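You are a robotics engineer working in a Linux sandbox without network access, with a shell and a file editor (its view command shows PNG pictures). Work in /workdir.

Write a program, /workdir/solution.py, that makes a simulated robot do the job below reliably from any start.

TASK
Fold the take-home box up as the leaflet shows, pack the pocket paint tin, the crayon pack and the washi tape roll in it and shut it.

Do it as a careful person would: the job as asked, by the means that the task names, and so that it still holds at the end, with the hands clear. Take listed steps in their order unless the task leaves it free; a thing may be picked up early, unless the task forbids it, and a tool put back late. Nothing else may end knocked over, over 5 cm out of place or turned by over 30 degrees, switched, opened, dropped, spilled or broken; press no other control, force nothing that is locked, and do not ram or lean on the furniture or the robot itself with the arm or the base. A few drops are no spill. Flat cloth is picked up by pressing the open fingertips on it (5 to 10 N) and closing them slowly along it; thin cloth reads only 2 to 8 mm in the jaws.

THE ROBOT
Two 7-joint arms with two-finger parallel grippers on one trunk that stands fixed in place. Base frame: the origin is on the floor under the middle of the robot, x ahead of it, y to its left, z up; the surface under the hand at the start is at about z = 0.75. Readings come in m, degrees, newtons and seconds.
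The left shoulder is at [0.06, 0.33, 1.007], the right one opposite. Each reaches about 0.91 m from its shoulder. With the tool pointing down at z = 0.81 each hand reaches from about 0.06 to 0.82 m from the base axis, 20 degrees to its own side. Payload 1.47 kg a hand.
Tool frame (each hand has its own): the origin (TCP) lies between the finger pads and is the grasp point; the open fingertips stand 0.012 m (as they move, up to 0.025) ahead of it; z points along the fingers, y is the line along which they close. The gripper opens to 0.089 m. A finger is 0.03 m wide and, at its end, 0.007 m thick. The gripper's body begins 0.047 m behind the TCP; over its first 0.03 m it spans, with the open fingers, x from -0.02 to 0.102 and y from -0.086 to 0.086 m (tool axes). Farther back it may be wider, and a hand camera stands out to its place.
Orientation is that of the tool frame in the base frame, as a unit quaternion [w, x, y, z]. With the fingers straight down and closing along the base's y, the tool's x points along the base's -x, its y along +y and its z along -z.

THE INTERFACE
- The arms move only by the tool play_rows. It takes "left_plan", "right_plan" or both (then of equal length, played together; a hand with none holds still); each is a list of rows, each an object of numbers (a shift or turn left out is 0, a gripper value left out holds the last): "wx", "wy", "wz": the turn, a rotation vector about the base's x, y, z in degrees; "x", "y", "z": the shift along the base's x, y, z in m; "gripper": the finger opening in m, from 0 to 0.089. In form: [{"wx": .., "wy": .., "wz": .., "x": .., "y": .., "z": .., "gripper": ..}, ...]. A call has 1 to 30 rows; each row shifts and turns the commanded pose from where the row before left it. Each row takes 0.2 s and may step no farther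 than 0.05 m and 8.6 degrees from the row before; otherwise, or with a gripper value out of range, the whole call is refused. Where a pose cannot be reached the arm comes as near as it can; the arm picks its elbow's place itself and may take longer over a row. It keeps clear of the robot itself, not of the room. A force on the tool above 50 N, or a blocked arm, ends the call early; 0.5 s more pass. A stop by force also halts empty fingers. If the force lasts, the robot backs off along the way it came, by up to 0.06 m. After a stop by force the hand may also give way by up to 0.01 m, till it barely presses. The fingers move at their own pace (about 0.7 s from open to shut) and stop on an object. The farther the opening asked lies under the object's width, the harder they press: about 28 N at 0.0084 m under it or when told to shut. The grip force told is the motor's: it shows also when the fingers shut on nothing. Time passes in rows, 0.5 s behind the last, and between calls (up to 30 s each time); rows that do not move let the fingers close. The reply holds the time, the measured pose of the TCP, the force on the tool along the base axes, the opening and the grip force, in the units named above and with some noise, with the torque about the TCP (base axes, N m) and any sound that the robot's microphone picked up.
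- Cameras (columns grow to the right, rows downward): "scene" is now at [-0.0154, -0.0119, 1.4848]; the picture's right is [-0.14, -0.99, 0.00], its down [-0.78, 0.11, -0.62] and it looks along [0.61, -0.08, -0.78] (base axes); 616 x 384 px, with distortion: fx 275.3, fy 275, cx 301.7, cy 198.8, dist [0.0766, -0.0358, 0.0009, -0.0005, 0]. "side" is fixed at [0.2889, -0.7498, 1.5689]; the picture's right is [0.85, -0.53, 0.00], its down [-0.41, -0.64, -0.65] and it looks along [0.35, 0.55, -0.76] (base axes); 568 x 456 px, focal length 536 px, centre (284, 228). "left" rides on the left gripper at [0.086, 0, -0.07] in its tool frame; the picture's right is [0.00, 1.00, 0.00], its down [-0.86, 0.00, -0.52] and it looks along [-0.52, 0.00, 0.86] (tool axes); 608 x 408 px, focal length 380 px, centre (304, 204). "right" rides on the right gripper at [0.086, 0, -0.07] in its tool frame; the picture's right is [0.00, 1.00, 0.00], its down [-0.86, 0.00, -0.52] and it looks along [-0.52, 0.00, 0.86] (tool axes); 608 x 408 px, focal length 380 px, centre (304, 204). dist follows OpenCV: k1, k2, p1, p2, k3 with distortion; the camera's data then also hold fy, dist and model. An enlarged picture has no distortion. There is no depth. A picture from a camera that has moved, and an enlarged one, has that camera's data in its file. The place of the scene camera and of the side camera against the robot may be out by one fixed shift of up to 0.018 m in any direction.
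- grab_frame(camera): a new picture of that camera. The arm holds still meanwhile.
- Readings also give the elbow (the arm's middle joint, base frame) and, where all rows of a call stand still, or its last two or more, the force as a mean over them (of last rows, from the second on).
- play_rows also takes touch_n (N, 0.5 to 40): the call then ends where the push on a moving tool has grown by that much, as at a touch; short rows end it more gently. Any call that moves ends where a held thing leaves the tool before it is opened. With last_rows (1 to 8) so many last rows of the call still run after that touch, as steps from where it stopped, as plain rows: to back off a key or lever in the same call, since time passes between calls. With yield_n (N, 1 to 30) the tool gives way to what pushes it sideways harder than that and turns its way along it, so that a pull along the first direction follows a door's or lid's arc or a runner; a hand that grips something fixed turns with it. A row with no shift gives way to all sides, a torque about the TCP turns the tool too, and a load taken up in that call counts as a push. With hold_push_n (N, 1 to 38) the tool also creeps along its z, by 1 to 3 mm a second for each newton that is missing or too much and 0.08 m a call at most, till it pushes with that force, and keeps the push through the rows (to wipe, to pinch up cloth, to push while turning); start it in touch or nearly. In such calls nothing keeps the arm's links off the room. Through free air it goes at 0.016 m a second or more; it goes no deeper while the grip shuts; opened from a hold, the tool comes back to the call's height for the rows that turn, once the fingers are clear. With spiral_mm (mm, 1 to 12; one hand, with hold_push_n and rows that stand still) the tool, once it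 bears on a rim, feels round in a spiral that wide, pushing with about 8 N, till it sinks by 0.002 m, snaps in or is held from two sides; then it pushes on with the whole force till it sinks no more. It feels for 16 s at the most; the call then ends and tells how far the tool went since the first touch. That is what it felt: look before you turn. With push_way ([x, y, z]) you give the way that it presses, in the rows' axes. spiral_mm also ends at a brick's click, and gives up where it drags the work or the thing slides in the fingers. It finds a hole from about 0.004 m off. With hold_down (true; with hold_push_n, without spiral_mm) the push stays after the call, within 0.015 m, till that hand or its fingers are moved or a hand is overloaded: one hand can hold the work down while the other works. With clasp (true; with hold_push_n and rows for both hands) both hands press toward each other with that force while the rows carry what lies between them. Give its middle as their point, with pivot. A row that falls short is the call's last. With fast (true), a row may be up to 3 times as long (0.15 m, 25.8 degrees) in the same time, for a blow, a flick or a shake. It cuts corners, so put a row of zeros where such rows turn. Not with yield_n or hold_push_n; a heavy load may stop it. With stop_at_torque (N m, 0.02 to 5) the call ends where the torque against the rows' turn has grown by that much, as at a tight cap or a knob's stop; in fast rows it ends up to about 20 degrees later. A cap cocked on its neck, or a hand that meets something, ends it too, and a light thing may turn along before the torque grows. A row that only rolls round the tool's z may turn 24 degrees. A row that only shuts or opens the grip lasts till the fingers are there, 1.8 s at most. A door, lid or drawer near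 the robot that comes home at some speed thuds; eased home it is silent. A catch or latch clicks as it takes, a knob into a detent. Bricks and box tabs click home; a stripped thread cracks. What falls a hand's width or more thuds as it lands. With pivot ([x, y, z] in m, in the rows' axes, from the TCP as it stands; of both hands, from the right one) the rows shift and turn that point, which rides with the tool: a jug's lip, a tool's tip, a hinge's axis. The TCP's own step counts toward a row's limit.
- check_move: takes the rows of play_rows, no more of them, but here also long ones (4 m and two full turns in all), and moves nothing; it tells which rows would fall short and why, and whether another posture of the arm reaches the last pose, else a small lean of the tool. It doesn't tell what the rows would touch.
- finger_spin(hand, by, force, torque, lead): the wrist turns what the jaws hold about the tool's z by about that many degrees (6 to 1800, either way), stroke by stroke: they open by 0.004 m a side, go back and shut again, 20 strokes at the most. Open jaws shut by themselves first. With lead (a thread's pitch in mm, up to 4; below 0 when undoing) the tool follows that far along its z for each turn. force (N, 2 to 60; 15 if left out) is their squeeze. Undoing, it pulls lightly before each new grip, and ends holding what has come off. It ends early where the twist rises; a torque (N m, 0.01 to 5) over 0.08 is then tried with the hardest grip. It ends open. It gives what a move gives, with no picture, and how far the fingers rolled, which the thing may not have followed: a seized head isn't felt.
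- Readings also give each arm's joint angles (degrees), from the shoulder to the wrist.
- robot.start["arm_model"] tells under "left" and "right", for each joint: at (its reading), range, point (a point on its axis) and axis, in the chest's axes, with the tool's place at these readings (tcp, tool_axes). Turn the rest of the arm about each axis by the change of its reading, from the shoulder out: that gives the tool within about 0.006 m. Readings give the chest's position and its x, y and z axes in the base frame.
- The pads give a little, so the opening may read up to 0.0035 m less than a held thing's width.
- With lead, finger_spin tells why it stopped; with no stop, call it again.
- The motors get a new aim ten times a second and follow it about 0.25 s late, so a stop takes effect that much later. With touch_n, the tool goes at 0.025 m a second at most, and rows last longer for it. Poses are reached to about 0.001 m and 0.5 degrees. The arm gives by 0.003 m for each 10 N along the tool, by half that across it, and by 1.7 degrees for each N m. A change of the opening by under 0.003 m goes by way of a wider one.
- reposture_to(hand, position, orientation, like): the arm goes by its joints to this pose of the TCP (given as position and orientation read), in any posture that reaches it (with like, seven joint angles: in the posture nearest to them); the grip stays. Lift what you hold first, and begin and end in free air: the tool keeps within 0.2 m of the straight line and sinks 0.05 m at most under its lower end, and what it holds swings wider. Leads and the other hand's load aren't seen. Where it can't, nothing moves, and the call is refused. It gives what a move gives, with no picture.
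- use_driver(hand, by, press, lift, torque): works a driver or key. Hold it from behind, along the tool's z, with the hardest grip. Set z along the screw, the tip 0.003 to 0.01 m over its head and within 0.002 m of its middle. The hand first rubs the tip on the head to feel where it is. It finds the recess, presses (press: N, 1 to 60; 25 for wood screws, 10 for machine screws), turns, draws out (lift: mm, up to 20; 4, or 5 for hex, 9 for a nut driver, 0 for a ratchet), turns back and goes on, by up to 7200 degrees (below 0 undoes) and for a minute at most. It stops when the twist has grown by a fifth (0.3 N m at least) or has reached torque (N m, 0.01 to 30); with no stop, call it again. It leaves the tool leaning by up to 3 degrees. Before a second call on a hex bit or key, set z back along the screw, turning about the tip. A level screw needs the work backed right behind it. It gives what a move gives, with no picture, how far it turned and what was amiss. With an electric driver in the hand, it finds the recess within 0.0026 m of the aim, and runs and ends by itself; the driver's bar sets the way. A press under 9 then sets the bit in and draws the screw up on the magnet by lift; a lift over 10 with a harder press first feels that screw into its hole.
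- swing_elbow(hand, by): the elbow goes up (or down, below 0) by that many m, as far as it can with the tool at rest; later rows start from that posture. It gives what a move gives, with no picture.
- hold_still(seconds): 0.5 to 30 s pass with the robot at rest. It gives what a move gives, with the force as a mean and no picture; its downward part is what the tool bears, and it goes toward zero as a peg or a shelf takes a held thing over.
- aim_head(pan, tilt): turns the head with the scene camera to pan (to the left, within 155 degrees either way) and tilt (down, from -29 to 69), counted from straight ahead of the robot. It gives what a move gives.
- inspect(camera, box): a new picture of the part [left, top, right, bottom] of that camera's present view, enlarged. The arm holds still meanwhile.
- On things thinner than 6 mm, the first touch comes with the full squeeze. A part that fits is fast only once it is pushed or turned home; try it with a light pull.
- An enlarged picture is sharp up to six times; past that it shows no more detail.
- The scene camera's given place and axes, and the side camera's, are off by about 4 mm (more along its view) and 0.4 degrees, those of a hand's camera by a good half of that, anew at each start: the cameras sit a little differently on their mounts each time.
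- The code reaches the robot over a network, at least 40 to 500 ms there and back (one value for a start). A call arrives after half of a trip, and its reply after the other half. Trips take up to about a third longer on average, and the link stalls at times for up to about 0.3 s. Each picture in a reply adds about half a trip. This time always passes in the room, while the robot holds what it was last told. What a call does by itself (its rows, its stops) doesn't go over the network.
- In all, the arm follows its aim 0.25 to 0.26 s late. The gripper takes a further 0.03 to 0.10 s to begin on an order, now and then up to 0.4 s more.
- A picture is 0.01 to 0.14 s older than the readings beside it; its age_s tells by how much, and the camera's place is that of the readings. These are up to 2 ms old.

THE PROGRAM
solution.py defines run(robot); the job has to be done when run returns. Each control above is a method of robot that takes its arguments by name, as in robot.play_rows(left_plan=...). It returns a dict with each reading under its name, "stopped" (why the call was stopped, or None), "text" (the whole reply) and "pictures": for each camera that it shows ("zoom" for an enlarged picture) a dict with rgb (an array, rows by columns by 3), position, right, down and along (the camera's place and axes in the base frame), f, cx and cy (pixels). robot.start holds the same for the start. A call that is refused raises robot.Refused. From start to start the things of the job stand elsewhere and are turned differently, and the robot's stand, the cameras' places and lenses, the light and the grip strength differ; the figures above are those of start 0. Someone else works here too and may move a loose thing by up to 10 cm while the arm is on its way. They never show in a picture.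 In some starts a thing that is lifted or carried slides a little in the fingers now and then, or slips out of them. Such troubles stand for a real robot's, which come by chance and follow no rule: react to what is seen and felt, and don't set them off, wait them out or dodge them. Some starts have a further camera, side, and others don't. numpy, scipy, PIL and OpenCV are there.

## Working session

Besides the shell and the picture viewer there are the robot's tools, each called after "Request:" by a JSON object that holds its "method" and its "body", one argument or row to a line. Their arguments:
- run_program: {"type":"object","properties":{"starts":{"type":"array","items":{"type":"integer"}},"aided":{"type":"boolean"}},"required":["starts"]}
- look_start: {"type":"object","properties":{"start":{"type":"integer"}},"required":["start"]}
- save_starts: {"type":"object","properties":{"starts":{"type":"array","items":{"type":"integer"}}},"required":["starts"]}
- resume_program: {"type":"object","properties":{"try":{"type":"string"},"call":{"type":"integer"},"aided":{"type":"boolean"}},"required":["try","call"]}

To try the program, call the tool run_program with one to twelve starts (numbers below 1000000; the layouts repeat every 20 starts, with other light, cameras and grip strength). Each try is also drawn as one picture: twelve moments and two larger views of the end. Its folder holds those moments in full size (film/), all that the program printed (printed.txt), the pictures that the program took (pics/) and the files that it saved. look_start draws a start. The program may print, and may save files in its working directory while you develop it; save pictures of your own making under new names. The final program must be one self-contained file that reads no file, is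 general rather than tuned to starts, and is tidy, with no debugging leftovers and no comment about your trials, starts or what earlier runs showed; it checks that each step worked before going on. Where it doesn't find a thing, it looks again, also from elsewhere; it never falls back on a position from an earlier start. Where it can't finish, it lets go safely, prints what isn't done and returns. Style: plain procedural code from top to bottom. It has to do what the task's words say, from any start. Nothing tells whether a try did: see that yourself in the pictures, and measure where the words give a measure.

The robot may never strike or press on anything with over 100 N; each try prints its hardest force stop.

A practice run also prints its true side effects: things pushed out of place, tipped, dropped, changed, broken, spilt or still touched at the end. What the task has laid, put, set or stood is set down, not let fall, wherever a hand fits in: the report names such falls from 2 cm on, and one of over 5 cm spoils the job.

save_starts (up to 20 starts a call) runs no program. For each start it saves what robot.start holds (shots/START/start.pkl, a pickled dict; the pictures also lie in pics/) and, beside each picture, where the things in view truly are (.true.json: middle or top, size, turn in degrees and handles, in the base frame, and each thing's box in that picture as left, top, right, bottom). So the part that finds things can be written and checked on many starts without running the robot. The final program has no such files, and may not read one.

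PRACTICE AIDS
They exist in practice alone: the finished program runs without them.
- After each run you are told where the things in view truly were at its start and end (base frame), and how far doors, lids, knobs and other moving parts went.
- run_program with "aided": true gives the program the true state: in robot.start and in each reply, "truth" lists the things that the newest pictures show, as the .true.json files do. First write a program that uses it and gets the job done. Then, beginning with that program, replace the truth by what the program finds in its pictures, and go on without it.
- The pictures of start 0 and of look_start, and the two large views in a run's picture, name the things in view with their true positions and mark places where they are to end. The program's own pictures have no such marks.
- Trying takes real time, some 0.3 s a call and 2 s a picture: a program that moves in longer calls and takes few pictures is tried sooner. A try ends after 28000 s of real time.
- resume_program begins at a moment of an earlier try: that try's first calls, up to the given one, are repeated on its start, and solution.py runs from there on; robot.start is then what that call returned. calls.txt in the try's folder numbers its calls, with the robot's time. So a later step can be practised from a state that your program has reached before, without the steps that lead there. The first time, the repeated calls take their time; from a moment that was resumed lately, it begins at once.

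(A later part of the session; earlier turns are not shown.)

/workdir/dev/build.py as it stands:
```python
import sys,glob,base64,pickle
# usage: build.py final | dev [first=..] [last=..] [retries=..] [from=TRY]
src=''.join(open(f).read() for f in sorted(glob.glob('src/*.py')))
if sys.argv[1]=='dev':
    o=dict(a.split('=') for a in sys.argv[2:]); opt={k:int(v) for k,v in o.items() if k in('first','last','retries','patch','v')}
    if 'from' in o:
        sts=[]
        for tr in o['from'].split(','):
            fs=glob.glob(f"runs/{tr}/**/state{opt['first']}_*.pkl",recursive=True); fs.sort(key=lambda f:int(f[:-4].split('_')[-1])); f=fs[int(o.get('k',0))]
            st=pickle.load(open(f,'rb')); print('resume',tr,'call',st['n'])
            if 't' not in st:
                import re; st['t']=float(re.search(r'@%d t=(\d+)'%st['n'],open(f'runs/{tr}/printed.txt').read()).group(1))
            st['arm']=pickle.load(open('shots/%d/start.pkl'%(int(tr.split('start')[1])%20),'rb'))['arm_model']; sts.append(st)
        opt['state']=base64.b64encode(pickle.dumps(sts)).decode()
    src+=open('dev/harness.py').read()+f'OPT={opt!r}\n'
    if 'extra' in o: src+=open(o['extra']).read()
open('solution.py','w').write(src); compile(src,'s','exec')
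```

```bash
cd /workdir; dev/ts 071_start11 192 240 | cut -c1-130;  dev/ts 072_start1 194 240 | cut -c1-130
```

```text
192 prise:845 L[0.3 220.7 7 ] F[1 -0 -0] g0.0/23
193 prise:846 L[0.6 211.6 0.5] F[0 7 5] g0.0/22
194 prise:852 L[0.6 211.6 0.6] F[-1 12 5] g0.0/23
195 prise:852 L[0.6 211.6 0.6] F[-0 11 3] g0.0/22
196 prise:857 L[0.5 181.5 61.4] F[1 4 1] g0.0/22 A=11 B=37 C=15
197 bend_front:981 L[0 221.6 45.6] F[0 -0 1] g0.0/23 A=0 B=13 C=2
198 bend_front:982 L[-0.3 221.3 4.3] F[0 0 0] g0.0/23
199 bend_front:983 L[1.3 178 41.3] F[-0 3 2] g0.0/22 B=53 C=16
200 bend_front:984 L[0.2 128.6 31.4] F[-1 3 1] g0.0/22 A=5 B=122 C=13 efF=82
201 bend_front:985 L[0.6 199.2 42.7] F[-0 0 1] g0.0/23 A=1 B=60 C=4 efF=81
203 bend_front:990 L[-0.1 189.7 6.5] F[-0 -0 -1] g0.0/23
204 prise:845 L[1.5 165.9 5.7] F[-0 1 1] g0.0/23 B=74
205 prise:846 L[1.1 155.8 0.6] F[0 9 9] g0.0/22 B=86
206 prise:852 L[1 155.3 0.7] F[-1 12 7] g0.0/21 B=89
207 prise:852 L[1.2 155.1 0.8] F[-2 14 6] g0.0/22
208 prise:852 L[1.3 154.9 0.8] F[-1 15 4] g0.0/22
209 prise:852 L[1.2 154.8 0.8] F[-0 11 2] g0.0/22
210 prise:852 L[1.2 154.7 0.8] F[0 13 4] g0.0/22
211 prise:857 L[1.6 139.1 36.5] F[1 7 3] g0.0/22 A=44 B=68
212 bend_front:995 L[0.6 113.5 34.9] F[1 2 -0] g0.0/22 A=77 B=61 sF=79 efF=86 efN=86
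213 bend_front:996 L[0.2 175.5 45 ] F[0 0 -0] g0.0/23 A=35 efF=81 efN=83
215 bend_front:1000 L[0.2 189.9 70.1] F[-1 0 -0] g0.0/23
216 roll_front:1005 L[0.6 155 48.1] F[-0 0 -0] g46.1/0
217 roll_front:1006 L[1 86.7 59.1] F[-0 2 1] g47.7/1 A=70 B=68 sN=79 efF=84
218 roll_front:1008 L[0.6 70.9 59.1] F[0 4 0] g57.1/2 A=83 B=64 sF=77 efF=97 efN=95
219 roll_front:1008 L[0.6 65.7 52.7] F[1 0 3] g53.1/1 J6=12 A=89 B=69 C=8 sF=81 sN=82 efF=107 efN=106
220 roll_front:1008 L[0.4 64.4 48.7] F[1 1 1] g51.1/2  LOST B=76 sF=85 sN=85 efF=111 efN=109
221 roll_front:1008 L[0.4 63.9 47.2] F[1 -2 6] g51.7/3 A=91 C=10
222 roll_front:1008 L[0.5 64.9 41.7] F[-2 1 9] g47.6/2 B=83 C=14 sF=90 sN=90 efF=109
223 roll_front:1008 L[0.5 65.8 38.9] F[-3 3 15] g43.4/5 C=26 efF=104 efN=104
224 roll_front:1008 L[-0.3 70.8 24.5] F[1 -1 2] g34.4/0  LOST B=97 C=40 efF=90 efN=90
225 roll_front:1008 L[-0.6 70.9 24.1] F[1 -0 2] g35.0/1
226 roll_front:1008 L[-0.3 71.2 19.9] F[1 -3 1] g33.8/2 C=45
227 roll_front:1011 L[0.1 70.7 6.9] F[-1 -3 2] g33.7/1 C=54
228 roll_front:1013 L[-0.3 73.7 4.9] F[1 -4 1] g28.5/2 C=61
229 roll_front:1013 L[-0.6 76.5 5.1] F[2 -4 0] g23.6/12 A=89 B=87 C=77
230 roll_front:1013 L[-0.7 80.3 5.5] F[1 -5 -1] g16.5/12 B=73 C=99 sF=88 sN=88
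231 roll_front:1013 L[-0.7 83.9 5.8] F[1 -2 1] g9.3/19 B=71 C=109
232 roll_front:1014 L[-0.7 83.9 5.8] F[1 1 3] g9.3/19
233 roll_front:1017 L[-0.8 83.3 6.2] F[0 -0 1] g22.5/0heard: click, click B=80 C=99
234 roll_front:1018 L[-1.7 83.6 80.3] F[-0 1 0] g22.5/0
235 fold_front:1033 L[-1.3 82.5 64.5] F[0 -0 -1] g0.1/20
236 fold_front:1034 L[-1.2 82.5 57.2] F[0 1 2] g0.1/20  TOUCH 
237 press:249 L[-1.2 80.7 55.7] F[-6 10 22] g0.1/22 A=91 B=89 C=90
238 press:249 L[-1 80.5 55.4] F[-8 12 30] g0.1/22 B=91 C=88
194 prise:845 L[3.7 226.3 5.1] F[-1 0 0] g0.3/17
195 prise:846 L[1.7 211.7 0.8] F[-0 3 2] g0.3/14
196 prise:852 L[1.6 211.6 0.9] F[1 7 2] g0.3/14
197 prise:852 L[1.5 211.5 0.9] F[2 11 2] g0.3/14
198 prise:857 L[0.6 177.6 62.3] F[0 0 -0] g0.3/17 B=9
199 bend_front:981 L[0 224.9 46.6] F[-0 -0 -0] g0.3/17
200 bend_front:982 L[-0.6 225.5 5.5] F[0 -1 0] g0.3/16
201 bend_front:983 L[2 178.9 43.2] F[0 4 2] g0.3/14 B=52 C=14
202 bend_front:984 L[1.5 129.8 32.2] F[-1 3 2] g0.3/14 A=4 B=120 C=12
203 bend_front:985 L[2.2 200.4 42.1] F[0 0 0] g0.3/16 A=1 B=60 C=3
205 bend_front:990 L[0.5 189.7 6 ] F[-0 1 0] g0.3/16
206 prise:845 L[1 167.9 7.7] F[-1 1 -1] g0.3/16 B=73
207 prise:846 L[2 155.9 0.7] F[-1 5 6] g0.3/14 B=86 C=5
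208 prise:852 L[2 155.1 0.7] F[1 9 2] g0.3/14 B=89
209 prise:852 L[2 155 0.7] F[-0 11 1] g0.3/14
210 prise:852 L[2 155 0.7] F[1 11 2] g0.3/14
211 prise:852 L[1.9 154.7 0.8] F[1 15 3] g0.3/14
212 prise:852 L[1.8 154.4 0.7] F[-1 13 5] g0.3/14
213 prise:857 L[1.9 139.6 35.7] F[-1 10 6] g0.3/14 A=43 B=69 C=3
214 bend_front:995 L[1.1 116 36.1] F[1 3 1] g0.3/14 A=74 B=61 sF=80 sN=82 efF=86 efN=86
215 bend_front:996 L[1.1 176.2 46.7] F[-1 0 0] g0.3/16 A=34 efF=81 efN=83
217 bend_front:1000 L[0.3 191.8 72.1] F[-0 -1 -1] g0.3/16
218 roll_front:1005 L[0.5 155.4 48.6] F[-0 1 0] g45.5/0
219 roll_front:1006 L[2.4 87.5 60.5] F[1 2 -0] g47.6/1 A=69 B=68 efF=84 efN=85
220 roll_front:1008 L[1.8 69.2 59.4] F[-0 3 2] g56.9/2 A=84 B=63 sF=79 efF=96 efN=93
221 roll_front:1008 L[2.2 65.5 53.4] F[-2 1 2] g53.9/1 A=88 B=70 C=7 sF=82 efF=103 efN=100
222 roll_front:1008 L[2.7 64.6 47.8] F[-0 1 3] g50.7/1 B=77 C=10 sF=86 sN=86 efF=107 efN=103
223 roll_front:1008 L[2.7 65.9 37.3] F[-1 2 1] g44.8/1 A=90 B=96 sF=91 sN=91 efF=96 efN=94
224 roll_front:1008 L[2.3 67.4 33.4] F[-2 1 6] g41.0/6 C=20 efF=92 efN=90
225 roll_front:1008 L[2.6 70.3 28.8] F[-2 1 7] g34.5/2 C=35
226 roll_front:1008 L[2.3 70.6 23.5] F[1 -1 4] g33.9/0 B=98 C=42
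227 roll_front:1011 L[2 70.1 6.2] F[1 -1 2] g34.8/1 C=53 efF=90
228 roll_front:1013 L[1.3 73.1 5.8] F[0 -1 -0] g28.8/1  LOST C=61
229 roll_front:1013 L[1 73.3 5.8] F[1 -2 0] g28.5/1
230 roll_front:1013 L[-0.4 75 6.1] F[2 -7 -0] g26.2/11 B=94 C=67
231 roll_front:1013 L[-0.3 78.3 6.7] F[-1 -5 1] g20.0/17 B=80 C=88 sF=90
232 roll_front:1013 L[-0.4 80.8 6.7] F[3 -9 -0] g15.7/12 B=72 C=100 sN=89
233 roll_front:1014 L[-0.5 84.4 7 ] F[-2 2 6] g9.3/15 C=108
234 roll_front:1017 L[0 83.3 5.5] F[0 0 0] g21.3/0heard: click, click B=81 C=98
235 roll_front:1018 L[0.8 82.5 78.9] F[-1 1 0] g21.3/0
236 fold_front:1033 L[1.2 81.5 63.9] F[-0 -1 -0] g0.0/16
237 fold_front:1034 L[0.3 82.6 56.9] F[-0 0 1] g0.0/17  TOUCH 
238 press:249 L[1.6 80.8 55.5] F[-8 8 22] g0.0/14 B=89 C=90
239 press:249 L[1.8 80.6 55.2] F[-11 11 30] g0.0/14 B=91 C=88
```

```bash
cd /workdir; python dev/build.py dev retries=2; cat > dev/sum <<'E'
#!/bin/bash
# compact view of a run: step call numbers and final angles
for d in /workdir/runs/$1*; do echo "$(basename $d): $(grep '^#' $d/looks.txt | sed -E 's/^#([0-9]+) .* @([0-9]+) t=.*/\1@\2/' | tr '\n' ' ')"; grep -o 'L[0-9]* .*!.*' $d/looks.txt | sed -E 's/ \([^)]*\) e\([^)]*\)//; s/ [a-zA-Z]+=[-0-9/]+//g' | grep -v '^L[0-9]*\( ![BC]=[-0-9/]*\)*$' | tr '\n' ';'; echo; done
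E
chmod +x dev/sum
```

```text
(no output)
```

Request:
{"method": "run_program", "body": {
  "starts": [39,46,58,41,44,54],
  "aided": true
}}

```text
start 39: the program ran to its end; ended at 763 s after 417 calls; force stops 0; side effects: none; picture: runs/073_start39/film.png
truly, at the start (base frame, m): take-home box middle [0.582, -0.269, 0.751], turned 165.0 degrees; pocket paint tin middle [0.568, 0.116, 0.759], turned -138.0 degrees; take-home box inside top [0.582, -0.27, 0.753], turned 165.0 degrees; crayon pack middle [0.687, 0.01, 0.759], turned 154.0 degrees; washi tape roll middle [0.515, 0.012, 0.759], turned -104.0 degrees; take-home box right back ear middle [0.449, -0.349, 0.751], turned to 0.0 degrees (shut 90.0, open 0.0); take-home box right side middle [0.478, -0.24, 0.751], turned to -0.0 degrees (shut 90.0, open 0.0); take-home box back wall middle [0.553, -0.378, 0.751], turned to -0.0 degrees (shut 90.0, open 0.0); take-home box right lid wing middle [0.429, -0.46, 0.751], turned to 0.0 degrees (shut 90.0, open 0.0); take-home box lid middle [0.524, -0.482, 0.751], turned to 0.0 degrees (shut 90.0, open 0.0); take-home box right front ear middle [0.508, -0.132, 0.751], turned to -0.0 degrees (shut 90.0, open 0.0); take-home box left back ear middle [0.657, -0.406, 0.751], turned to 0.0 degrees (shut 90.0, open 0.0); take-home box front wall middle [0.612, -0.159, 0.751], turned to -0.0 degrees (shut 90.0, open 0.0); take-home box left side middle [0.687, -0.297, 0.751], turned to -0.0 degrees (shut 90.0, open 0.0); take-home box left lid wing middle [0.618, -0.511, 0.751], turned to 0.0 degrees (shut 90.0, open 0.0); take-home box lid flap middle [0.497, -0.582, 0.751], turned to 0.0 degrees (shut 90.0, open 0.0)
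truly, at the end (base frame, m): take-home box middle [0.522, -0.059, 0.751], turned -180.0 degrees; pocket paint tin middle [0.486, -0.096, 0.762], turned -89.0 degrees; take-home box inside top [0.522, -0.061, 0.753], turned -180.0 degrees; crayon pack middle [0.555, -0.083, 0.762], turned 90.0 degrees; washi tape roll middle [0.502, -0.013, 0.762], turned -165.0 degrees
truly, parts that move: take-home box right back ear turns from 90 (shut) to 0 (open) degrees: 0 at the start, -74.1 to 162.6 on the way, 89.5 at the end; take-home box right side turns from 90 (shut) to 0 (open) degrees: -0 at the start, -0 to 160.1 on the way, 89.7 at the end; take-home box back wall turns from 90 (shut) to 0 (open) degrees: -0 at the start, -0.2 to 90.5 on the way, 87.6 at the end; take-home box right lid wing turns from 90 (shut) to 0 (open) degrees: 0 at the start, 0 to 168.1 on the way, 88 at the end; take-home box lid turns from 90 (shut) to 0 (open) degrees: 0 at the start, -0.3 to 92.9 on the way, 92.9 at the end; take-home box right front ear turns from 90 (shut) to 0 (open) degrees: -0 at the start, -74.1 to 156.7 on the way, 89.6 at the end; take-home box left back ear turns from 90 (shut) to 0 (open) degrees: 0 at the start, -53.6 to 162.4 on the way, 89.5 at the end; take-home box front wall turns from 90 (shut) to 0 (open) degrees: -0 at the start, -0 to 91.1 on the way, 89.5 at the end
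  work [520. -60.   0.]
The box is folded, packed and shut.

start 46: the program ran to its end; ended at 805 s after 448 calls; force stops 1, the hardest at 50 N; side effects: none; picture: runs/073_start46/film.png
truly, at the start (base frame, m): take-home box middle [0.329, -0.009, 0.751], turned 177.0 degrees; pocket paint tin middle [0.358, 0.286, 0.759], turned -119.0 degrees; take-home box inside top [0.329, -0.011, 0.753], turned 177.0 degrees; crayon pack middle [0.534, 0.259, 0.759], turned -67.0 degrees; washi tape roll middle [0.545, 0.153, 0.759], turned 142.0 degrees; box leaflet middle [0.643, -0.226, 0.883], turned -108.0 degrees; take-home box left back ear middle [0.43, -0.128, 0.751], turned to 0.0 degrees (shut 90.0, open 0.0); take-home box left side middle [0.437, -0.015, 0.751], turned to -0.0 degrees (shut 90.0, open 0.0); take-home box back wall middle [0.322, -0.122, 0.751], turned to -0.0 degrees (shut 90.0, open 0.0); take-home box left lid wing middle [0.413, -0.239, 0.751], turned to 0.0 degrees (shut 90.0, open 0.0); take-home box left front ear middle [0.443, 0.097, 0.751], turned to -0.0 degrees (shut 90.0, open 0.0); take-home box lid middle [0.316, -0.23, 0.751], turned to 0.0 degrees (shut 90.0, open 0.0); take-home box front wall middle [0.336, 0.104, 0.751], turned to -0.0 degrees (shut 90.0, open 0.0); folded painting t-shirt middle [0.589, 0.675, 0.781], turned -89.0 degrees; take-home box wall top middle [0.337, 0.134, 0.751], turned to -0.0 degrees (shut 90.0, open 0.0); take-home box right back ear middle [0.214, -0.115, 0.751], turned to 0.0 degrees (shut 90.0, open 0.0)
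truly, at the end (base frame, m): take-home box middle [0.378, -0.024, 0.751], turned -170.0 degrees; pocket paint tin middle [0.353, -0.062, 0.762], turned -80.0 degrees; take-home box inside top [0.378, -0.025, 0.753], turned -170.0 degrees; crayon pack middle [0.415, -0.045, 0.762], turned -80.0 degrees; washi tape roll middle [0.356, 0.016, 0.762], turned 108.0 degrees; folded painting t-shirt middle [0.589, 0.675, 0.781], turned -89.0 degrees; take-home box wall top middle [0.363, 0.059, 0.804], turned to 91.0 degrees (shut 90.0, open 0.0)
truly, parts that move: take-home box left back ear turns from 90 (shut) to 0 (open) degrees: 0 at the start, -66.1 to 162.7 on the way, 89.5 at the end; take-home box left side turns from 90 (shut) to 0 (open) degrees: -0 at the start, -0 to 158.1 on the way, 89.3 at the end; take-home box back wall turns from 90 (shut) to 0 (open) degrees: -0 at the start, -0.1 to 90.5 on the way, 87.6 at the end; take-home box left lid wing turns from 90 (shut) to 0 (open) degrees: 0 at the start, 0 to 166.4 on the way, 89.2 at the end; take-home box left front ear turns from 90 (shut) to 0 (open) degrees: -0 at the start, -66.1 to 154.7 on the way, 89.6 at the end; take-home box lid turns from 90 (shut) to 0 (open) degrees: 0 at the start, -0.3 to 92.6 on the way, 92.6 at the end; take-home box front wall turns from 90 (shut) to 0 (open) degrees: -0 at the start, -0 to 90.6 on the way, 89.5 at the end; take-home box wall top turns from 90 (shut) to 0 (open) degrees: -0 at the start, -0 to 118.9 on the way, 91 at the end
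  >> 2 left hand out of reach, approached as far as the arm can: row 16 (row 16: the arm would meet the robot's body; short by 0.004 m and 7.0 degrees)
  work [340. -40.  10.]
Could not fold and lock the front wall: the left hand was stopped in row 6 (left hand): the force on the tool passed its limit at 50 N (the readings are from after the stop); the commanded pose is now the measured one.
  >> 271 right hand out of reach, approached as far as the arm can: row 11 (row 11: joint 2, 4 at its end (1 is at the shoulder); short by 0.005 m and 2.0 degrees)
Could not fold the near wing: the right hand cannot reach there.
  >> 295 right hand out of reach, approached as far as the arm can: row 11 (row 11: the arm would meet the robot's body; short by 0.005 m and 2.0 degrees)
Could not fold the near wing: the right hand cannot reach there.
Trying again: the fingers met something over the crayon pack.
The box is folded, packed and shut.

start 58: the program ran to its end; ended at 786 s after 442 calls; force stops 1, the hardest at 50 N; side effects: none; picture: runs/073_start58/film.png
truly, at the start (base frame, m): take-home box middle [0.437, -0.002, 0.751], turned -179.0 degrees; pocket paint tin middle [0.483, 0.27, 0.759], turned -160.0 degrees; take-home box inside top [0.437, -0.004, 0.753], turned -179.0 degrees; crayon pack middle [0.258, 0.113, 0.759], turned -72.0 degrees; washi tape roll middle [0.317, 0.206, 0.759], turned -91.0 degrees; take-home box back wall middle [0.438, -0.115, 0.751], turned to -0.0 degrees (shut 90.0, open 0.0); take-home box left side middle [0.545, -0.001, 0.751], turned to -0.0 degrees (shut 90.0, open 0.0); take-home box left back ear middle [0.546, -0.113, 0.751], turned to 0.0 degrees (shut 90.0, open 0.0); take-home box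 right side middle [0.329, -0.003, 0.751], turned to -0.0 degrees (shut 90.0, open 0.0); take-home box right back ear middle [0.33, -0.116, 0.751], turned to 0.0 degrees (shut 90.0, open 0.0); take-home box front wall middle [0.435, 0.111, 0.751], turned to -0.0 degrees (shut 90.0, open 0.0); take-home box lid middle [0.44, -0.223, 0.751], turned to 0.0 degrees (shut 90.0, open 0.0); take-home box left front ear middle [0.543, 0.112, 0.751], turned to -0.0 degrees (shut 90.0, open 0.0); take-home box left lid wing middle [0.537, -0.225, 0.751], turned to 0.0 degrees (shut 90.0, open 0.0); box leaflet middle [0.667, -0.238, 0.883], turned -93.0 degrees; take-home box wall top middle [0.435, 0.141, 0.751], turned to -0.0 degrees (shut 90.0, open 0.0)
truly, at the end (base frame, m): take-home box middle [0.36, -0.048, 0.751], turned -170.0 degrees; pocket paint tin middle [0.332, -0.087, 0.762], turned -79.0 degrees; take-home box inside top [0.361, -0.05, 0.753], turned -170.0 degrees; crayon pack middle [0.397, -0.069, 0.762], turned -80.0 degrees; washi tape roll middle [0.335, -0.009, 0.762], turned -136.0 degrees; folded painting t-shirt middle [0.589, 0.675, 0.781], turned -89.0 degrees; take-home box right back ear middle [0.323, -0.14, 0.778], turned to 89.5 degrees (shut 90.0, open 0.0)
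truly, parts that move: take-home box back wall turns from 90 (shut) to 0 (open) degrees: -0 at the start, -0 to 90.5 on the way, 87.6 at the end; take-home box left side turns from 90 (shut) to 0 (open) degrees: -0 at the start, -0 to 158.9 on the way, 89.4 at the end; take-home box left back ear turns from 90 (shut) to 0 (open) degrees: 0 at the start, -69.9 to 163.8 on the way, 89.5 at the end; take-home box right side turns from 90 (shut) to 0 (open) degrees: -0 at the start, -0 to 158.8 on the way, 89.4 at the end; take-home box right back ear turns from 90 (shut) to 0 (open) degrees: 0 at the start, -70.2 to 163.8 on the way, 89.5 at the end; take-home box front wall turns from 90 (shut) to 0 (open) degrees: -0 at the start, -0 to 90.6 on the way, 89.5 at the end; take-home box lid turns from 90 (shut) to 0 (open) degrees: 0 at the start, -1 to 92.4 on the way, 92.4 at the end; take-home box left front ear turns from 90 (shut) to 0 (open) degrees: -0 at the start, -70 to 154 on the way, 89.6 at the end
  >> 2 left hand out of reach, approached as far as the arm can: row 16 (row 16: the arm would meet the robot's body; short by 0.006 m and 8.0 degrees)
  work [360. -50.  10.]
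Could not fold and lock the front wall: the left hand was stopped in row 3 (left hand): the force on the tool passed its limit at 50 N (the readings are from after the stop); the commanded pose is now the measured one.
Trying again: the paint tin slipped out.
The box is folded, packed and shut.

start 41: the program ran to its end; ended at 746 s after 425 calls; force stops 1, the hardest at 50 N; side effects: none; picture: runs/073_start41/film.png
truly, at the start (base frame, m): take-home box middle [0.473, -0.179, 0.751], turned 141.0 degrees; pocket paint tin middle [0.453, 0.156, 0.759], turned -111.0 degrees; take-home box inside top [0.472, -0.18, 0.753], turned 141.0 degrees; crayon pack middle [0.603, 0.113, 0.759], turned -110.0 degrees; washi tape roll middle [0.384, 0.069, 0.759], turned -89.0 degrees; take-home box left side middle [0.557, -0.247, 0.751], turned to -0.0 degrees (shut 90.0, open 0.0); take-home box left back ear middle [0.486, -0.334, 0.751], turned to 0.0 degrees (shut 90.0, open 0.0); take-home box right front ear middle [0.459, -0.024, 0.751], turned to -0.0 degrees (shut 90.0, open 0.0); take-home box back wall middle [0.402, -0.267, 0.751], turned to -0.0 degrees (shut 90.0, open 0.0); take-home box left front ear middle [0.627, -0.159, 0.751], turned to -0.0 degrees (shut 90.0, open 0.0); take-home box left lid wing middle [0.408, -0.415, 0.751], turned to 0.0 degrees (shut 90.0, open 0.0); take-home box inner wall middle [0.581, -0.045, 0.751], turned to -0.0 degrees (shut 90.0, open 0.0); take-home box front wall middle [0.544, -0.091, 0.751], turned to -0.0 degrees (shut 90.0, open 0.0); take-home box wall top middle [0.563, -0.068, 0.751], turned to -0.0 degrees (shut 90.0, open 0.0); box leaflet middle [0.816, -0.174, 0.883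], turned -95.0 degrees; take-home box right side middle [0.389, -0.111, 0.751], turned to -0.0 degrees (shut 90.0, open 0.0)
truly, at the end (base frame, m): take-home box middle [0.432, -0.133, 0.751], turned 180.0 degrees; pocket paint tin middle [0.401, -0.162, 0.762], turned -90.0 degrees; take-home box inside top [0.432, -0.135, 0.753], turned 180.0 degrees; crayon pack middle [0.465, -0.16, 0.762], turned -91.0 degrees; washi tape roll middle [0.417, -0.091, 0.762], turned -138.0 degrees; take-home box right back ear middle [0.379, -0.217, 0.778], turned to 89.5 degrees (shut 90.0, open 0.0); take-home box back wall middle [0.432, -0.221, 0.778], turned to 87.6 degrees (shut 90.0, open 0.0); take-home box left back ear middle [0.484, -0.217, 0.778], turned to 89.5 degrees (shut 90.0, open 0.0); take-home box lid middle [0.432, -0.14, 0.805], turned to 92.1 degrees (shut 90.0, open 0.0); take-home box right lid wing middle [0.354, -0.137, 0.784], turned to 88.0 degrees (shut 90.0, open 0.0)
truly, parts that move: take-home box left side turns from 90 (shut) to 0 (open) degrees: -0 at the start, -0 to 156.2 on the way, 89.6 at the end; take-home box left back ear turns from 90 (shut) to 0 (open) degrees: 0 at the start, -58.6 to 163.6 on the way, 89.5 at the end; take-home box right front ear turns from 90 (shut) to 0 (open) degrees: -0 at the start, -74 to 156 on the way, 89.6 at the end; take-home box back wall turns from 90 (shut) to 0 (open) degrees: -0 at the start, -0 to 90.5 on the way, 87.6 at the end; take-home box left front ear turns from 90 (shut) to 0 (open) degrees: -0 at the start, -58.6 to 154.7 on the way, 89.6 at the end; take-home box left lid wing turns from 90 (shut) to 0 (open) degrees: 0 at the start, 0 to 165.8 on the way, 88 at the end; take-home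 box inner wall turns from 90 (shut) to 0 (open) degrees: -0 at the start, -0 to 108.4 on the way, 85.5 at the end; take-home box front wall turns from 90 (shut) to 0 (open) degrees: -0 at the start, -0 to 90.6 on the way, 89.5 at the end
  work [ 430. -130.    0.]
Could not fold the first side: the right hand was stopped in row 24 (left hand): the force on the tool passed its limit at 50 N (the readings are from after the stop); the commanded pose is now the measured one.
The box is folded, packed and shut.

start 44: the program ran to its end; ended at 942 s after 463 calls; force stops 2, the hardest at 50 N; side effects: none; picture: runs/073_start44/film.png
truly, at the start (base frame, m): take-home box middle [0.51, -0.161, 0.751], turned -161.0 degrees; pocket paint tin middle [0.434, 0.136, 0.759], turned -32.0 degrees; take-home box inside top [0.51, -0.163, 0.753], turned -161.0 degrees; crayon pack middle [0.727, 0.046, 0.759], turned -42.0 degrees; washi tape roll middle [0.593, 0.108, 0.759], turned 42.0 degrees; take-home box right side middle [0.407, -0.196, 0.751], turned to -0.0 degrees (shut 90.0, open 0.0); take-home box right back ear middle [0.444, -0.302, 0.751], turned to 0.0 degrees (shut 90.0, open 0.0); take-home box right front ear middle [0.371, -0.089, 0.751], turned to -0.0 degrees (shut 90.0, open 0.0); take-home box back wall middle [0.546, -0.268, 0.751], turned to -0.0 degrees (shut 90.0, open 0.0); take-home box front wall middle [0.473, -0.054, 0.751], turned to -0.0 degrees (shut 90.0, open 0.0); take-home box right lid wing middle [0.49, -0.405, 0.751], turned to 0.0 degrees (shut 90.0, open 0.0); take-home box inner wall middle [0.454, 0.002, 0.751], turned to -0.0 degrees (shut 90.0, open 0.0); take-home box wall top middle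 [0.463, -0.026, 0.751], turned to -0.0 degrees (shut 90.0, open 0.0); take-home box lid middle [0.581, -0.37, 0.751], turned to 0.0 degrees (shut 90.0, open 0.0); take-home box left side middle [0.612, -0.126, 0.751], turned to -0.0 degrees (shut 90.0, open 0.0); take-home box left back ear middle [0.648, -0.233, 0.751], turned to 0.0 degrees (shut 90.0, open 0.0)
truly, at the end (base frame, m): take-home box middle [0.479, -0.088, 0.751], turned -177.0 degrees; pocket paint tin middle [0.448, -0.123, 0.762], turned -86.0 degrees; take-home box inside top [0.479, -0.09, 0.753], turned -177.0 degrees; crayon pack middle [0.511, -0.114, 0.762], turned -87.0 degrees; washi tape roll middle [0.46, -0.047, 0.762], turned 1.0 degrees; take-home box right back ear middle [0.43, -0.174, 0.778], turned to 89.5 degrees (shut 90.0, open 0.0); take-home box back wall middle [0.483, -0.176, 0.778], turned to 87.6 degrees (shut 90.0, open 0.0)
truly, parts that move: take-home box right side turns from 90 (shut) to 0 (open) degrees: -0 at the start, -0 to 160 on the way, 89.4 at the end; take-home box right back ear turns from 90 (shut) to 0 (open) degrees: 0 at the start, -74 to 163.1 on the way, 89.5 at the end; take-home box right front ear turns from 90 (shut) to 0 (open) degrees: -0 at the start, -74.1 to 155.7 on the way, 89.6 at the end; take-home box back wall turns from 90 (shut) to 0 (open) degrees: -0 at the start, -0 to 90.5 on the way, 87.6 at the end; take-home box front wall turns from 90 (shut) to 0 (open) degrees: -0 at the start, -0 to 90.6 on the way, 89.5 at the end; take-home box right lid wing turns from 90 (shut) to 0 (open) degrees: 0 at the start, 0 to 163.5 on the way, 90.5 at the end; take-home box inner wall turns from 90 (shut) to 0 (open) degrees: -0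 at the start, -1.6 to 109.9 on the way, 87.4 at the end; take-home box wall top turns from 90 (shut) to 0 (open) degrees: -0 at the start, -0.1 to 122.3 on the way, 91.8 at the end
  work [480. -90.   2.]
Could not fold the first side: the right hand was stopped in row 6 (right hand): the force on the tool passed its limit at 50 N (the readings are from after the stop); the commanded pose is now the measured one.
Could not fold the first side: the right hand was stopped in row 5 (right hand): the force on the tool passed its limit at 50 N (the readings are from after the stop); the commanded pose is now the measured one.
The box is folded, packed and shut.

start 54: the program ran to its end; ended at 815 s after 453 calls; force stops 1, the hardest at 50 N; side effects: none; picture: runs/073_start54/film.png
truly, at the start (base frame, m): take-home box middle [0.447, -0.215, 0.751], turned 164.0 degrees; pocket paint tin middle [0.424, 0.073, 0.759], turned 156.0 degrees; take-home box inside top [0.447, -0.217, 0.753], turned 164.0 degrees; crayon pack middle [0.539, 0.148, 0.759], turned 42.0 degrees; washi tape roll middle [0.32, 0.08, 0.759], turned 12.0 degrees; take-home box inner wall middle [0.494, -0.049, 0.751], turned to -0.0 degrees (shut 90.0, open 0.0); take-home box wall top middle [0.486, -0.077, 0.751], turned to -0.0 degrees (shut 90.0, open 0.0); take-home box right side middle [0.343, -0.186, 0.751], turned to -0.0 degrees (shut 90.0, open 0.0); take-home box back wall middle [0.417, -0.324, 0.751], turned to -0.0 degrees (shut 90.0, open 0.0); take-home box right back ear middle [0.313, -0.295, 0.751], turned to 0.0 degrees (shut 90.0, open 0.0); take-home box front wall middle [0.478, -0.106, 0.751], turned to -0.0 degrees (shut 90.0,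 open 0.0); take-home box right front ear middle [0.373, -0.078, 0.751], turned to -0.0 degrees (shut 90.0, open 0.0); take-home box left side middle [0.552, -0.244, 0.751], turned to -0.0 degrees (shut 90.0, open 0.0); take-home box left back ear middle [0.521, -0.352, 0.751], turned to 0.0 degrees (shut 90.0, open 0.0); take-home box left front ear middle [0.582, -0.136, 0.751], turned to -0.0 degrees (shut 90.0, open 0.0); take-home box lid middle [0.388, -0.428, 0.751], turned to 0.0 degrees (shut 90.0, open 0.0)
truly, at the end (base frame, m): take-home box middle [0.433, -0.13, 0.751], turned -179.0 degrees; pocket paint tin middle [0.398, -0.161, 0.762], turned 91.0 degrees; take-home box inside top [0.433, -0.131, 0.753], turned -179.0 degrees; crayon pack middle [0.466, -0.154, 0.762], turned 91.0 degrees; washi tape roll middle [0.414, -0.088, 0.762], turned -36.0 degrees; take-home box right back ear middle [0.381, -0.214, 0.778], turned to 89.5 degrees (shut 90.0, open 0.0); take-home box back wall middle [0.434, -0.217, 0.778], turned to 87.6 degrees (shut 90.0, open 0.0); take-home box left back ear middle [0.486, -0.212, 0.778], turned to 89.5 degrees (shut 90.0, open 0.0); folded painting t-shirt middle [0.639, 0.575, 0.781], turned -89.0 degrees; folded painting t-shirt middle [0.642, 0.58, 0.76], turned -91.0 degrees; take-home box lid middle [0.433, -0.137, 0.804], turned to 92.8 degrees (shut 90.0, open 0.0); take-home box right lid wing middle [0.355, -0.135, 0.783], turned to 88.0 degrees (shut 90.0, open 0.0)
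truly, parts that move: take-home box inner wall turns from 90 (shut) to 0 (open) degrees: -0 at the start, -0.2 to 107.6 on the way, 85.4 at the end; take-home box wall top turns from 90 (shut) to 0 (open) degrees: -0 at the start, -0 to 120.1 on the way, 93.8 at the end; take-home box right side turns from 90 (shut) to 0 (open) degrees: -0 at the start, -0 to 158.6 on the way, 89.6 at the end; take-home box back wall turns from 90 (shut) to 0 (open) degrees: -0 at the start, -0 to 90.5 on the way, 87.6 at the end; take-home box right back ear turns from 90 (shut) to 0 (open) degrees: 0 at the start, -69.6 to 164.9 on the way, 89.5 at the end; take-home box front wall turns from 90 (shut) to 0 (open) degrees: -0 at the start, -0 to 90.6 on the way, 89.5 at the end; take-home box right front ear turns from 90 (shut) to 0 (open) degrees: -0 at the start, -69.6 to 157 on the way, 89.6 at the end; take-home box left side turns from 90 (shut) to 0 (open) degrees: -0 at the start, -0 to 155.9 on the way, 89.6 at the end
Trying again: the crayon pack is not in the fingers.
  work [ 430. -130.    0.]
Could not fold the first side: the right hand was stopped in row 24 (left hand): the force on the tool passed its limit at 50 N (the readings are from after the stop); the commanded pose is now the measured one.
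The box is folded, packed and shut.
```

```bash
cd /workdir; dev/sum 073
```

```text
073_start39: 0@0 1@25 2@69 3@103 4@120 5@151 6@172 7@200 8@252 9@287 10@309 11@331 12@343 13@393 

073_start41: 0@0 1@25 2@57 2@94 3@112 4@129 5@159 6@179 7@207 8@261 9@293 10@316 11@338 12@351 13@401 
L425 !ebF=82/90;
073_start44: 0@0 1@25 2@69 2@91 2@113 3@148 4@165 5@196 6@216 7@244 8@299 9@331 10@355 11@377 12@389 13@439 

073_start46: 0@0 1@25 2@29 3@61 4@78 5@108 6@128 7@156 7@189 8@226 9@258 9@284 9@308 10@328 11@350 12@362 13@423 
L175 !A=12/1 !B=45/59;L430 !ebF=82/90;
073_start54: 0@0 1@25 2@82 2@117 3@136 4@153 5@186 6@206 7@234 8@291 9@323 10@345 11@367 12@379 13@429 
L453 !ebF=81/90;
073_start58: 0@0 1@25 2@57 3@89 4@106 5@137 6@158 7@186 7@218 8@264 9@297 10@319 11@341 12@353 13@417 
```

```bash
cd /workdir; wc -l src/*.py; cat src/a_head.py src/b_motion.py
```

```text
  106 src/a_head.py
  190 src/b_motion.py
  286 src/c_see.py
  137 src/d_survey.py
  106 src/e_items.py
  218 src/f_fold.py
  186 src/g_lid.py
   53 src/z_run.py
 1282 total
"""Fold the take-home box, pack the paint tin, the crayons and the tape roll in it, and shut it.

Lengths are in mm and angles in degrees. Box coordinates start on the table under the middle of
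the box's base: x points away from the robot, y toward the front wall, z up. Creased card springs
back by nearly half, so every crease is bent well past the angle at which it is to rest.
"""
import re
from contextlib import suppress

import cv2
import numpy as np
from scipy.ndimage import map_coordinates
from scipy.spatial.transform import Rotation

TABLE = 750.0
DOWN = np.diag([-1.0, 1.0, -1.0])
SHOULDER = {'left': np.array([60.0, 330.0, 1007.0]), 'right': np.array([60.0, -330.0, 1007.0])}
STOW = {'left': np.array([330.0, 430.0, 1040.0]), 'right': np.array([330.0, -500.0, 1040.0])}
STOW_YAW = {'left': 140.0, 'right': -140.0}
JOINT_STIFFNESS = np.array([550.0, 780.0, 1200.0, 2000.0, 260.0, 220.0, 70.0])
SIDE = {-1: 'near', 1: 'far'}
END = {-1: 'back', 1: 'front'}


def both_halves(points):
    return points + [(-x, y) for x, y in reversed(points)]


# Each panel of the flat blank: the panel it hangs on, a point of its crease, the way it extends, its outline.
PANELS = {
    'base': (None, (0, 0), (0, 1), both_halves([(81.4, -86.6), (81.4, 86.6)])),
    'front wall': ('base', (0, 86.6), (0, 1), both_halves([(83, 86.6), (83, 139.7)])),
    'wall top': ('front wall', (0, 139.7), (0, 1), both_halves([(79, 139.7), (79, 146.6)])),
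    'inner wall': ('wall top', (0, 146.6), (0, 1),
                   both_halves([(79, 146.6), (76, 198), (62, 198), (61, 201), (29, 201), (28, 198)])),
    'back wall': ('base', (0, -86.6), (0, -1), both_halves([(81.4, -86.6), (81.4, -139.4)])),
    'lid': ('back wall', (0, -139.4), (0, -1), both_halves([(77, -139.4), (77, -302.5)])),
    'flap': ('lid', (0, -302.5), (0, -1), both_halves([(72, -302.5), (61, -347)])),
}
for s in SIDE:
    PANELS[f'{SIDE[s]} side'] = ('base', (s * 81.4, 0), (s, 0), [
        (s * x, y) for x, y in ((81.4, -83.3), (134.8, -83.3), (134.8, 83.3), (81.4, 83.3))])
    PANELS[f'{SIDE[s]} wing'] = ('lid', (s * 77, 0), (s, 0), [
        (s * x, y) for x, y in ((77, -146), (83, -147), (93, -153), (101, -162), (110, -176), (122, -195),
                                (122, -278), (77, -296))])
    for e in END:
        PANELS[f'{SIDE[s]} {END[e]} ear'] = (f'{SIDE[s]} side', (0, e * 83.3), (0, e), [
            (s * x, e * y) for x, y in ((85, 83.3), (133, 83.3), (133, 123), (123, 143), (85, 143))])

# Each item: length, width, height, and its place in the box.
ITEMS = {
    'paint tin': (80, 50, 18, (-30, -32)),
    'crayon pack': (90, 42, 18, (32, -27)),
    'tape roll': (46, 46, 19, (-18, 42)),
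}

link = {}   # the robot, its latest readings and a picture that gives the scene camera's view
aim = {}    # the commanded pose of each hand
model = {}  # the box's place, the angle of each crease and the mounting errors of the cameras


# ---------------------------------------------------------------- geometry

def sin(angle):
    return np.sin(np.radians(angle))


def cos(angle):
    return np.cos(np.radians(angle))


def turn(axis, angle):
    return Rotation.from_rotvec(np.array(axis, float) * angle, degrees=True).as_matrix()


def rx(angle):
    return turn((1, 0, 0), angle)


def ry(angle):
    return turn((0, 1, 0), angle)


def rz(angle):
    return turn((0, 0, 1), angle)


def from_box(point):
    return np.array([model['x'], model['y'], TABLE]) + np.asarray(point, float) @ rz(model['yaw']).T


def to_box(point):
    return (point - np.array([model['x'], model['y'], TABLE])) @ rz(model['yaw'])


def panel_frames(state):
    """The turn and shift that take each panel's flat outline to its place in the base frame."""
    frames = {'base': (rz(state['yaw']), np.array([state['x'], state['y'], TABLE + 1.5]))}
    for name, (parent, crease, way, _) in PANELS.items():
        if parent:
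            rotation, shift = frames[parent]
            fold, pivot = turn((way[1], -way[0], 0), state[name]), np.array([*crease, 0.0])
            frames[name] = (rotation @ fold, shift + rotation @ (pivot - fold @ pivot))
    return frames


# ---------------------------------------------------------------- moving the arms

class OutOfReach(RuntimeError):
    pass


def call(control, **arguments):
    reply = getattr(link['robot'], control)(**arguments)
    if 'left_position' in reply:
        link['now'] = reply
    return reply


def pose(hand):
    w, x, y, z = link['now'][hand + '_orientation']
    return np.array(link['now'][hand + '_position']) * 1000, Rotation.from_quat([x, y, z, w]).as_matrix()


def opening(hand):
    return link['now'][hand + '_grip_width'] * 1000


def force(hand):
    """The force on the tool in box axes."""
    return np.array(link['now'][hand + '_contact_force']) @ rz(model['yaw'])


def finger_length(gap):
    """How far the fingertips stand ahead of the TCP at this opening."""
    return np.sqrt(55.0 ** 2 - (gap / 2 - 8.985) ** 2) - 30.04


def tips(point, rotation, gap=0.0, edge=0.0):
    """The waypoint that puts the fingertips at a point of the box; edge moves that spot along the tool's x."""
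    rotation = rz(model['yaw']) @ rotation
    return from_box(point) - rotation @ [edge, 0, finger_length(gap)], rotation, gap


def tips_now(hand):
    position, rotation = pose(hand)
    return to_box(position + rotation[:, 2] * finger_length(opening(hand)))


def split(start, waypoints, step, swing):
    """Poses along straight lines through the waypoints, at most one step and one swing apart."""
    position, rotation = start
    poses = []
    for goal, goal_rotation, gap in waypoints:
        change = Rotation.from_matrix(goal_rotation @ rotation.T).as_rotvec(degrees=True)
        count = max(1, int(np.ceil(max(np.linalg.norm(goal - position) / step, np.linalg.norm(change) / swing))))
        poses += [(position + (goal - position) * i / count, turn(change, i / count) @ rotation, gap)
                  for i in range(1, count + 1)]
        position, rotation = goal, goal_rotation
    return poses


def move(hand, waypoints, step=40, swing=8, **options):
    """Move through waypoints (position, rotation, opening). Tells 'done', 'touched' or 'lost' (a held thing)."""
    poses, outcome = split(aim[hand], waypoints, step, swing), 'done'
    while poses:
        poses = split(aim[hand], poses[:1], 45, 8.3) + poses[1:]
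        position, rotation = aim[hand]
        rows = []
        for goal, goal_rotation, gap in poses[:30]:
            change = Rotation.from_matrix(goal_rotation @ rotation.T).as_rotvec(degrees=True)
            rows.append(dict(zip(('x', 'y', 'z', 'wx', 'wy', 'wz'), map(float, [*(goal - position) / 1000, *change]))))
            if gap is not None and gap != link.get(hand + ' gap'):
                rows[-1]['gripper'] = float(gap) / 1000
                link[hand + ' gap'] = gap
            position, rotation = goal, goal_rotation
        reply = call('play_rows', **{hand + '_plan': rows}, **options)
        stopped = reply['stopped'] or ''
        if not stopped and 'out of reach' not in reply['text']:
            aim[hand], poses = (position, rotation), poses[30:]
            continue
        link[hand + ' gap'] = None
        aim.update({name: pose(name) for name in aim})
        if 'as much as was asked' in stopped:
            return 'touched'
        if not stopped:
            raise OutOfReach(f'the {hand} hand cannot reach there')
        if 'held thing left' not in stopped:
            raise RuntimeError(f'the {hand} hand was {stopped}')
        poses, outcome = poses[int(re.search(r'row (\d+)', stopped).group(1)) - 1:], 'lost'
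    return outcome


def grip(hand, gap):
    call('play_rows', **{hand + '_plan': [{'gripper': gap / 1000}]})
    link[hand + ' gap'] = gap


def shifted(hand, shift, gap=None):
    """The waypoint that lies by a shift in base axes from the commanded pose."""
    return aim[hand][0] + shift, aim[hand][1], gap


def settle(hand):
    """Let the hand come to rest in free air and count further moves from where it truly is."""
    call('play_rows', **{hand + '_plan': [{'x': 0.0}] * 2})
    aim[hand] = pose(hand)


def rise(hand, height):
    """Raise the fingertips to this height over the table; this also ends a hold."""
    aim[hand] = pose(hand)
    if tips_now(hand)[2] < height - 5:
        move(hand, [shifted(hand, [0, 0, height - tips_now(hand)[2]])])
    settle(hand)


def halfway(hand, position):
    return np.array([*(position + STOW[hand])[:2] / 2, max(position[2], TABLE + 250)])


def stow(hand):
    """Raise the hand, take it aside and give the arm a plain posture with the wrist in mid range."""
    rotation = rz(STOW_YAW[hand]) @ DOWN
    if np.linalg.norm(pose(hand)[0] - STOW[hand]) < 10:
        return
    rise(hand, 120)
    with suppress(OutOfReach):
        move(hand, [(halfway(hand, aim[hand][0]), aim[hand][1], None), (STOW[hand], rotation, None)], step=45)
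    grip(hand, 0)
    offset = STOW[hand] - SHOULDER[hand]
    bearing = np.degrees(np.arctan2(offset[1], offset[0]))
    sense = -1 if hand == 'left' else 1
    x, y, z, w = Rotation.from_matrix(rotation).as_quat()
    call('reposture_to', hand=hand, position=(STOW[hand] / 1000).tolist(), orientation=[w, x, y, z],
         like=[sense * bearing, -35, 0, 130, 0, 85, sense * (bearing - STOW_YAW[hand]) - 180])
    aim[hand] = pose(hand)


def approach(hand, waypoints):
    """Come in from the stowed place, turning the tool on the first half of the way."""
    position, rotation, gap = waypoints[0]
    move(hand, [(halfway(hand, position), rotation, gap), *waypoints], step=45)


def press(hand, newtons, shift=(0, 0)):
    """Press straight down and keep pressing, with a small shift in box axes."""
    x, y, _ = rz(model['yaw']) @ [*shift, 0] / 3000
    reply = call('play_rows', **{hand + '_plan': [{'x': float(x), 'y': float(y)}] * 3 + [{'x': 0.0}] * 2},
                 hold_push_n=newtons, push_way=[0, 0, -1], hold_down=True)
    aim[hand] = pose(hand)
    return reply


def brace(hand, newtons, sideways=(0, 0)):
    """Set the holding hand's push, and its sideways force against what the other hand is about to do."""
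    for _ in range(3):
        miss = force(hand)[:2] - sideways
        if np.linalg.norm(miss) < 2.5 and abs(force(hand)[2] - newtons) < 4:
            break
        if press(hand, newtons, np.clip(miss * 0.45, -6, 6))['stopped']:
            press(hand, newtons - 4)
            break
    if force(hand)[2] < newtons / 2:
        raise RuntimeError(f'the {hand} hand does not hold the box down')


def hold(hand, y, rotation, newtons, sideways=(0, 0), gap=0.0):
    """Hold the box down by its base, and see where it lies under the hand."""
    if force(hand)[2] < 8 or np.linalg.norm(tips_now(hand)[:2] - [0, y]) > 12:
        stow(hand)
        look()
        approach(hand, [tips((0, y, 120), rotation, gap), tips((0, y, 12 + gap / 15), rotation, gap)])
        if move(hand, [tips((0, y, -3), rotation, gap)], touch_n=3) != 'touched':
            raise RuntimeError('the base was not felt')
        press(hand, newtons)
    brace(hand, newtons, sideways)
    look()
    if np.linalg.norm(tips_now(hand)[:2] - [0, y]) > 16:
        raise RuntimeError('the box was moved')


def compliance(hand):
    """How far the fingertips give way to a force in this posture, in mm per N along the box's axes."""
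    arm = link['robot'].start['arm_model'][hand]
    points, axes = np.array(arm['point']), np.array(arm['axis'])
    tip = np.array(arm['tcp']) + 0.024 * np.array(arm['tool_axes'])[2]
    for j, angle in enumerate(link['now'][hand + '_joint angles']):
        rotation = turn(axes[j], angle - arm['at'][j])
        tip = points[j] + rotation @ (tip - points[j])
        points[j + 1:] = points[j] + (points[j + 1:] - points[j]) @ rotation.T
        axes[j + 1:] = axes[j + 1:] @ rotation.T
    levers = (np.cross(axes, tip - points) @ rz(model['yaw'])).T
    return levers / JOINT_STIFFNESS @ levers.T * 1000
```

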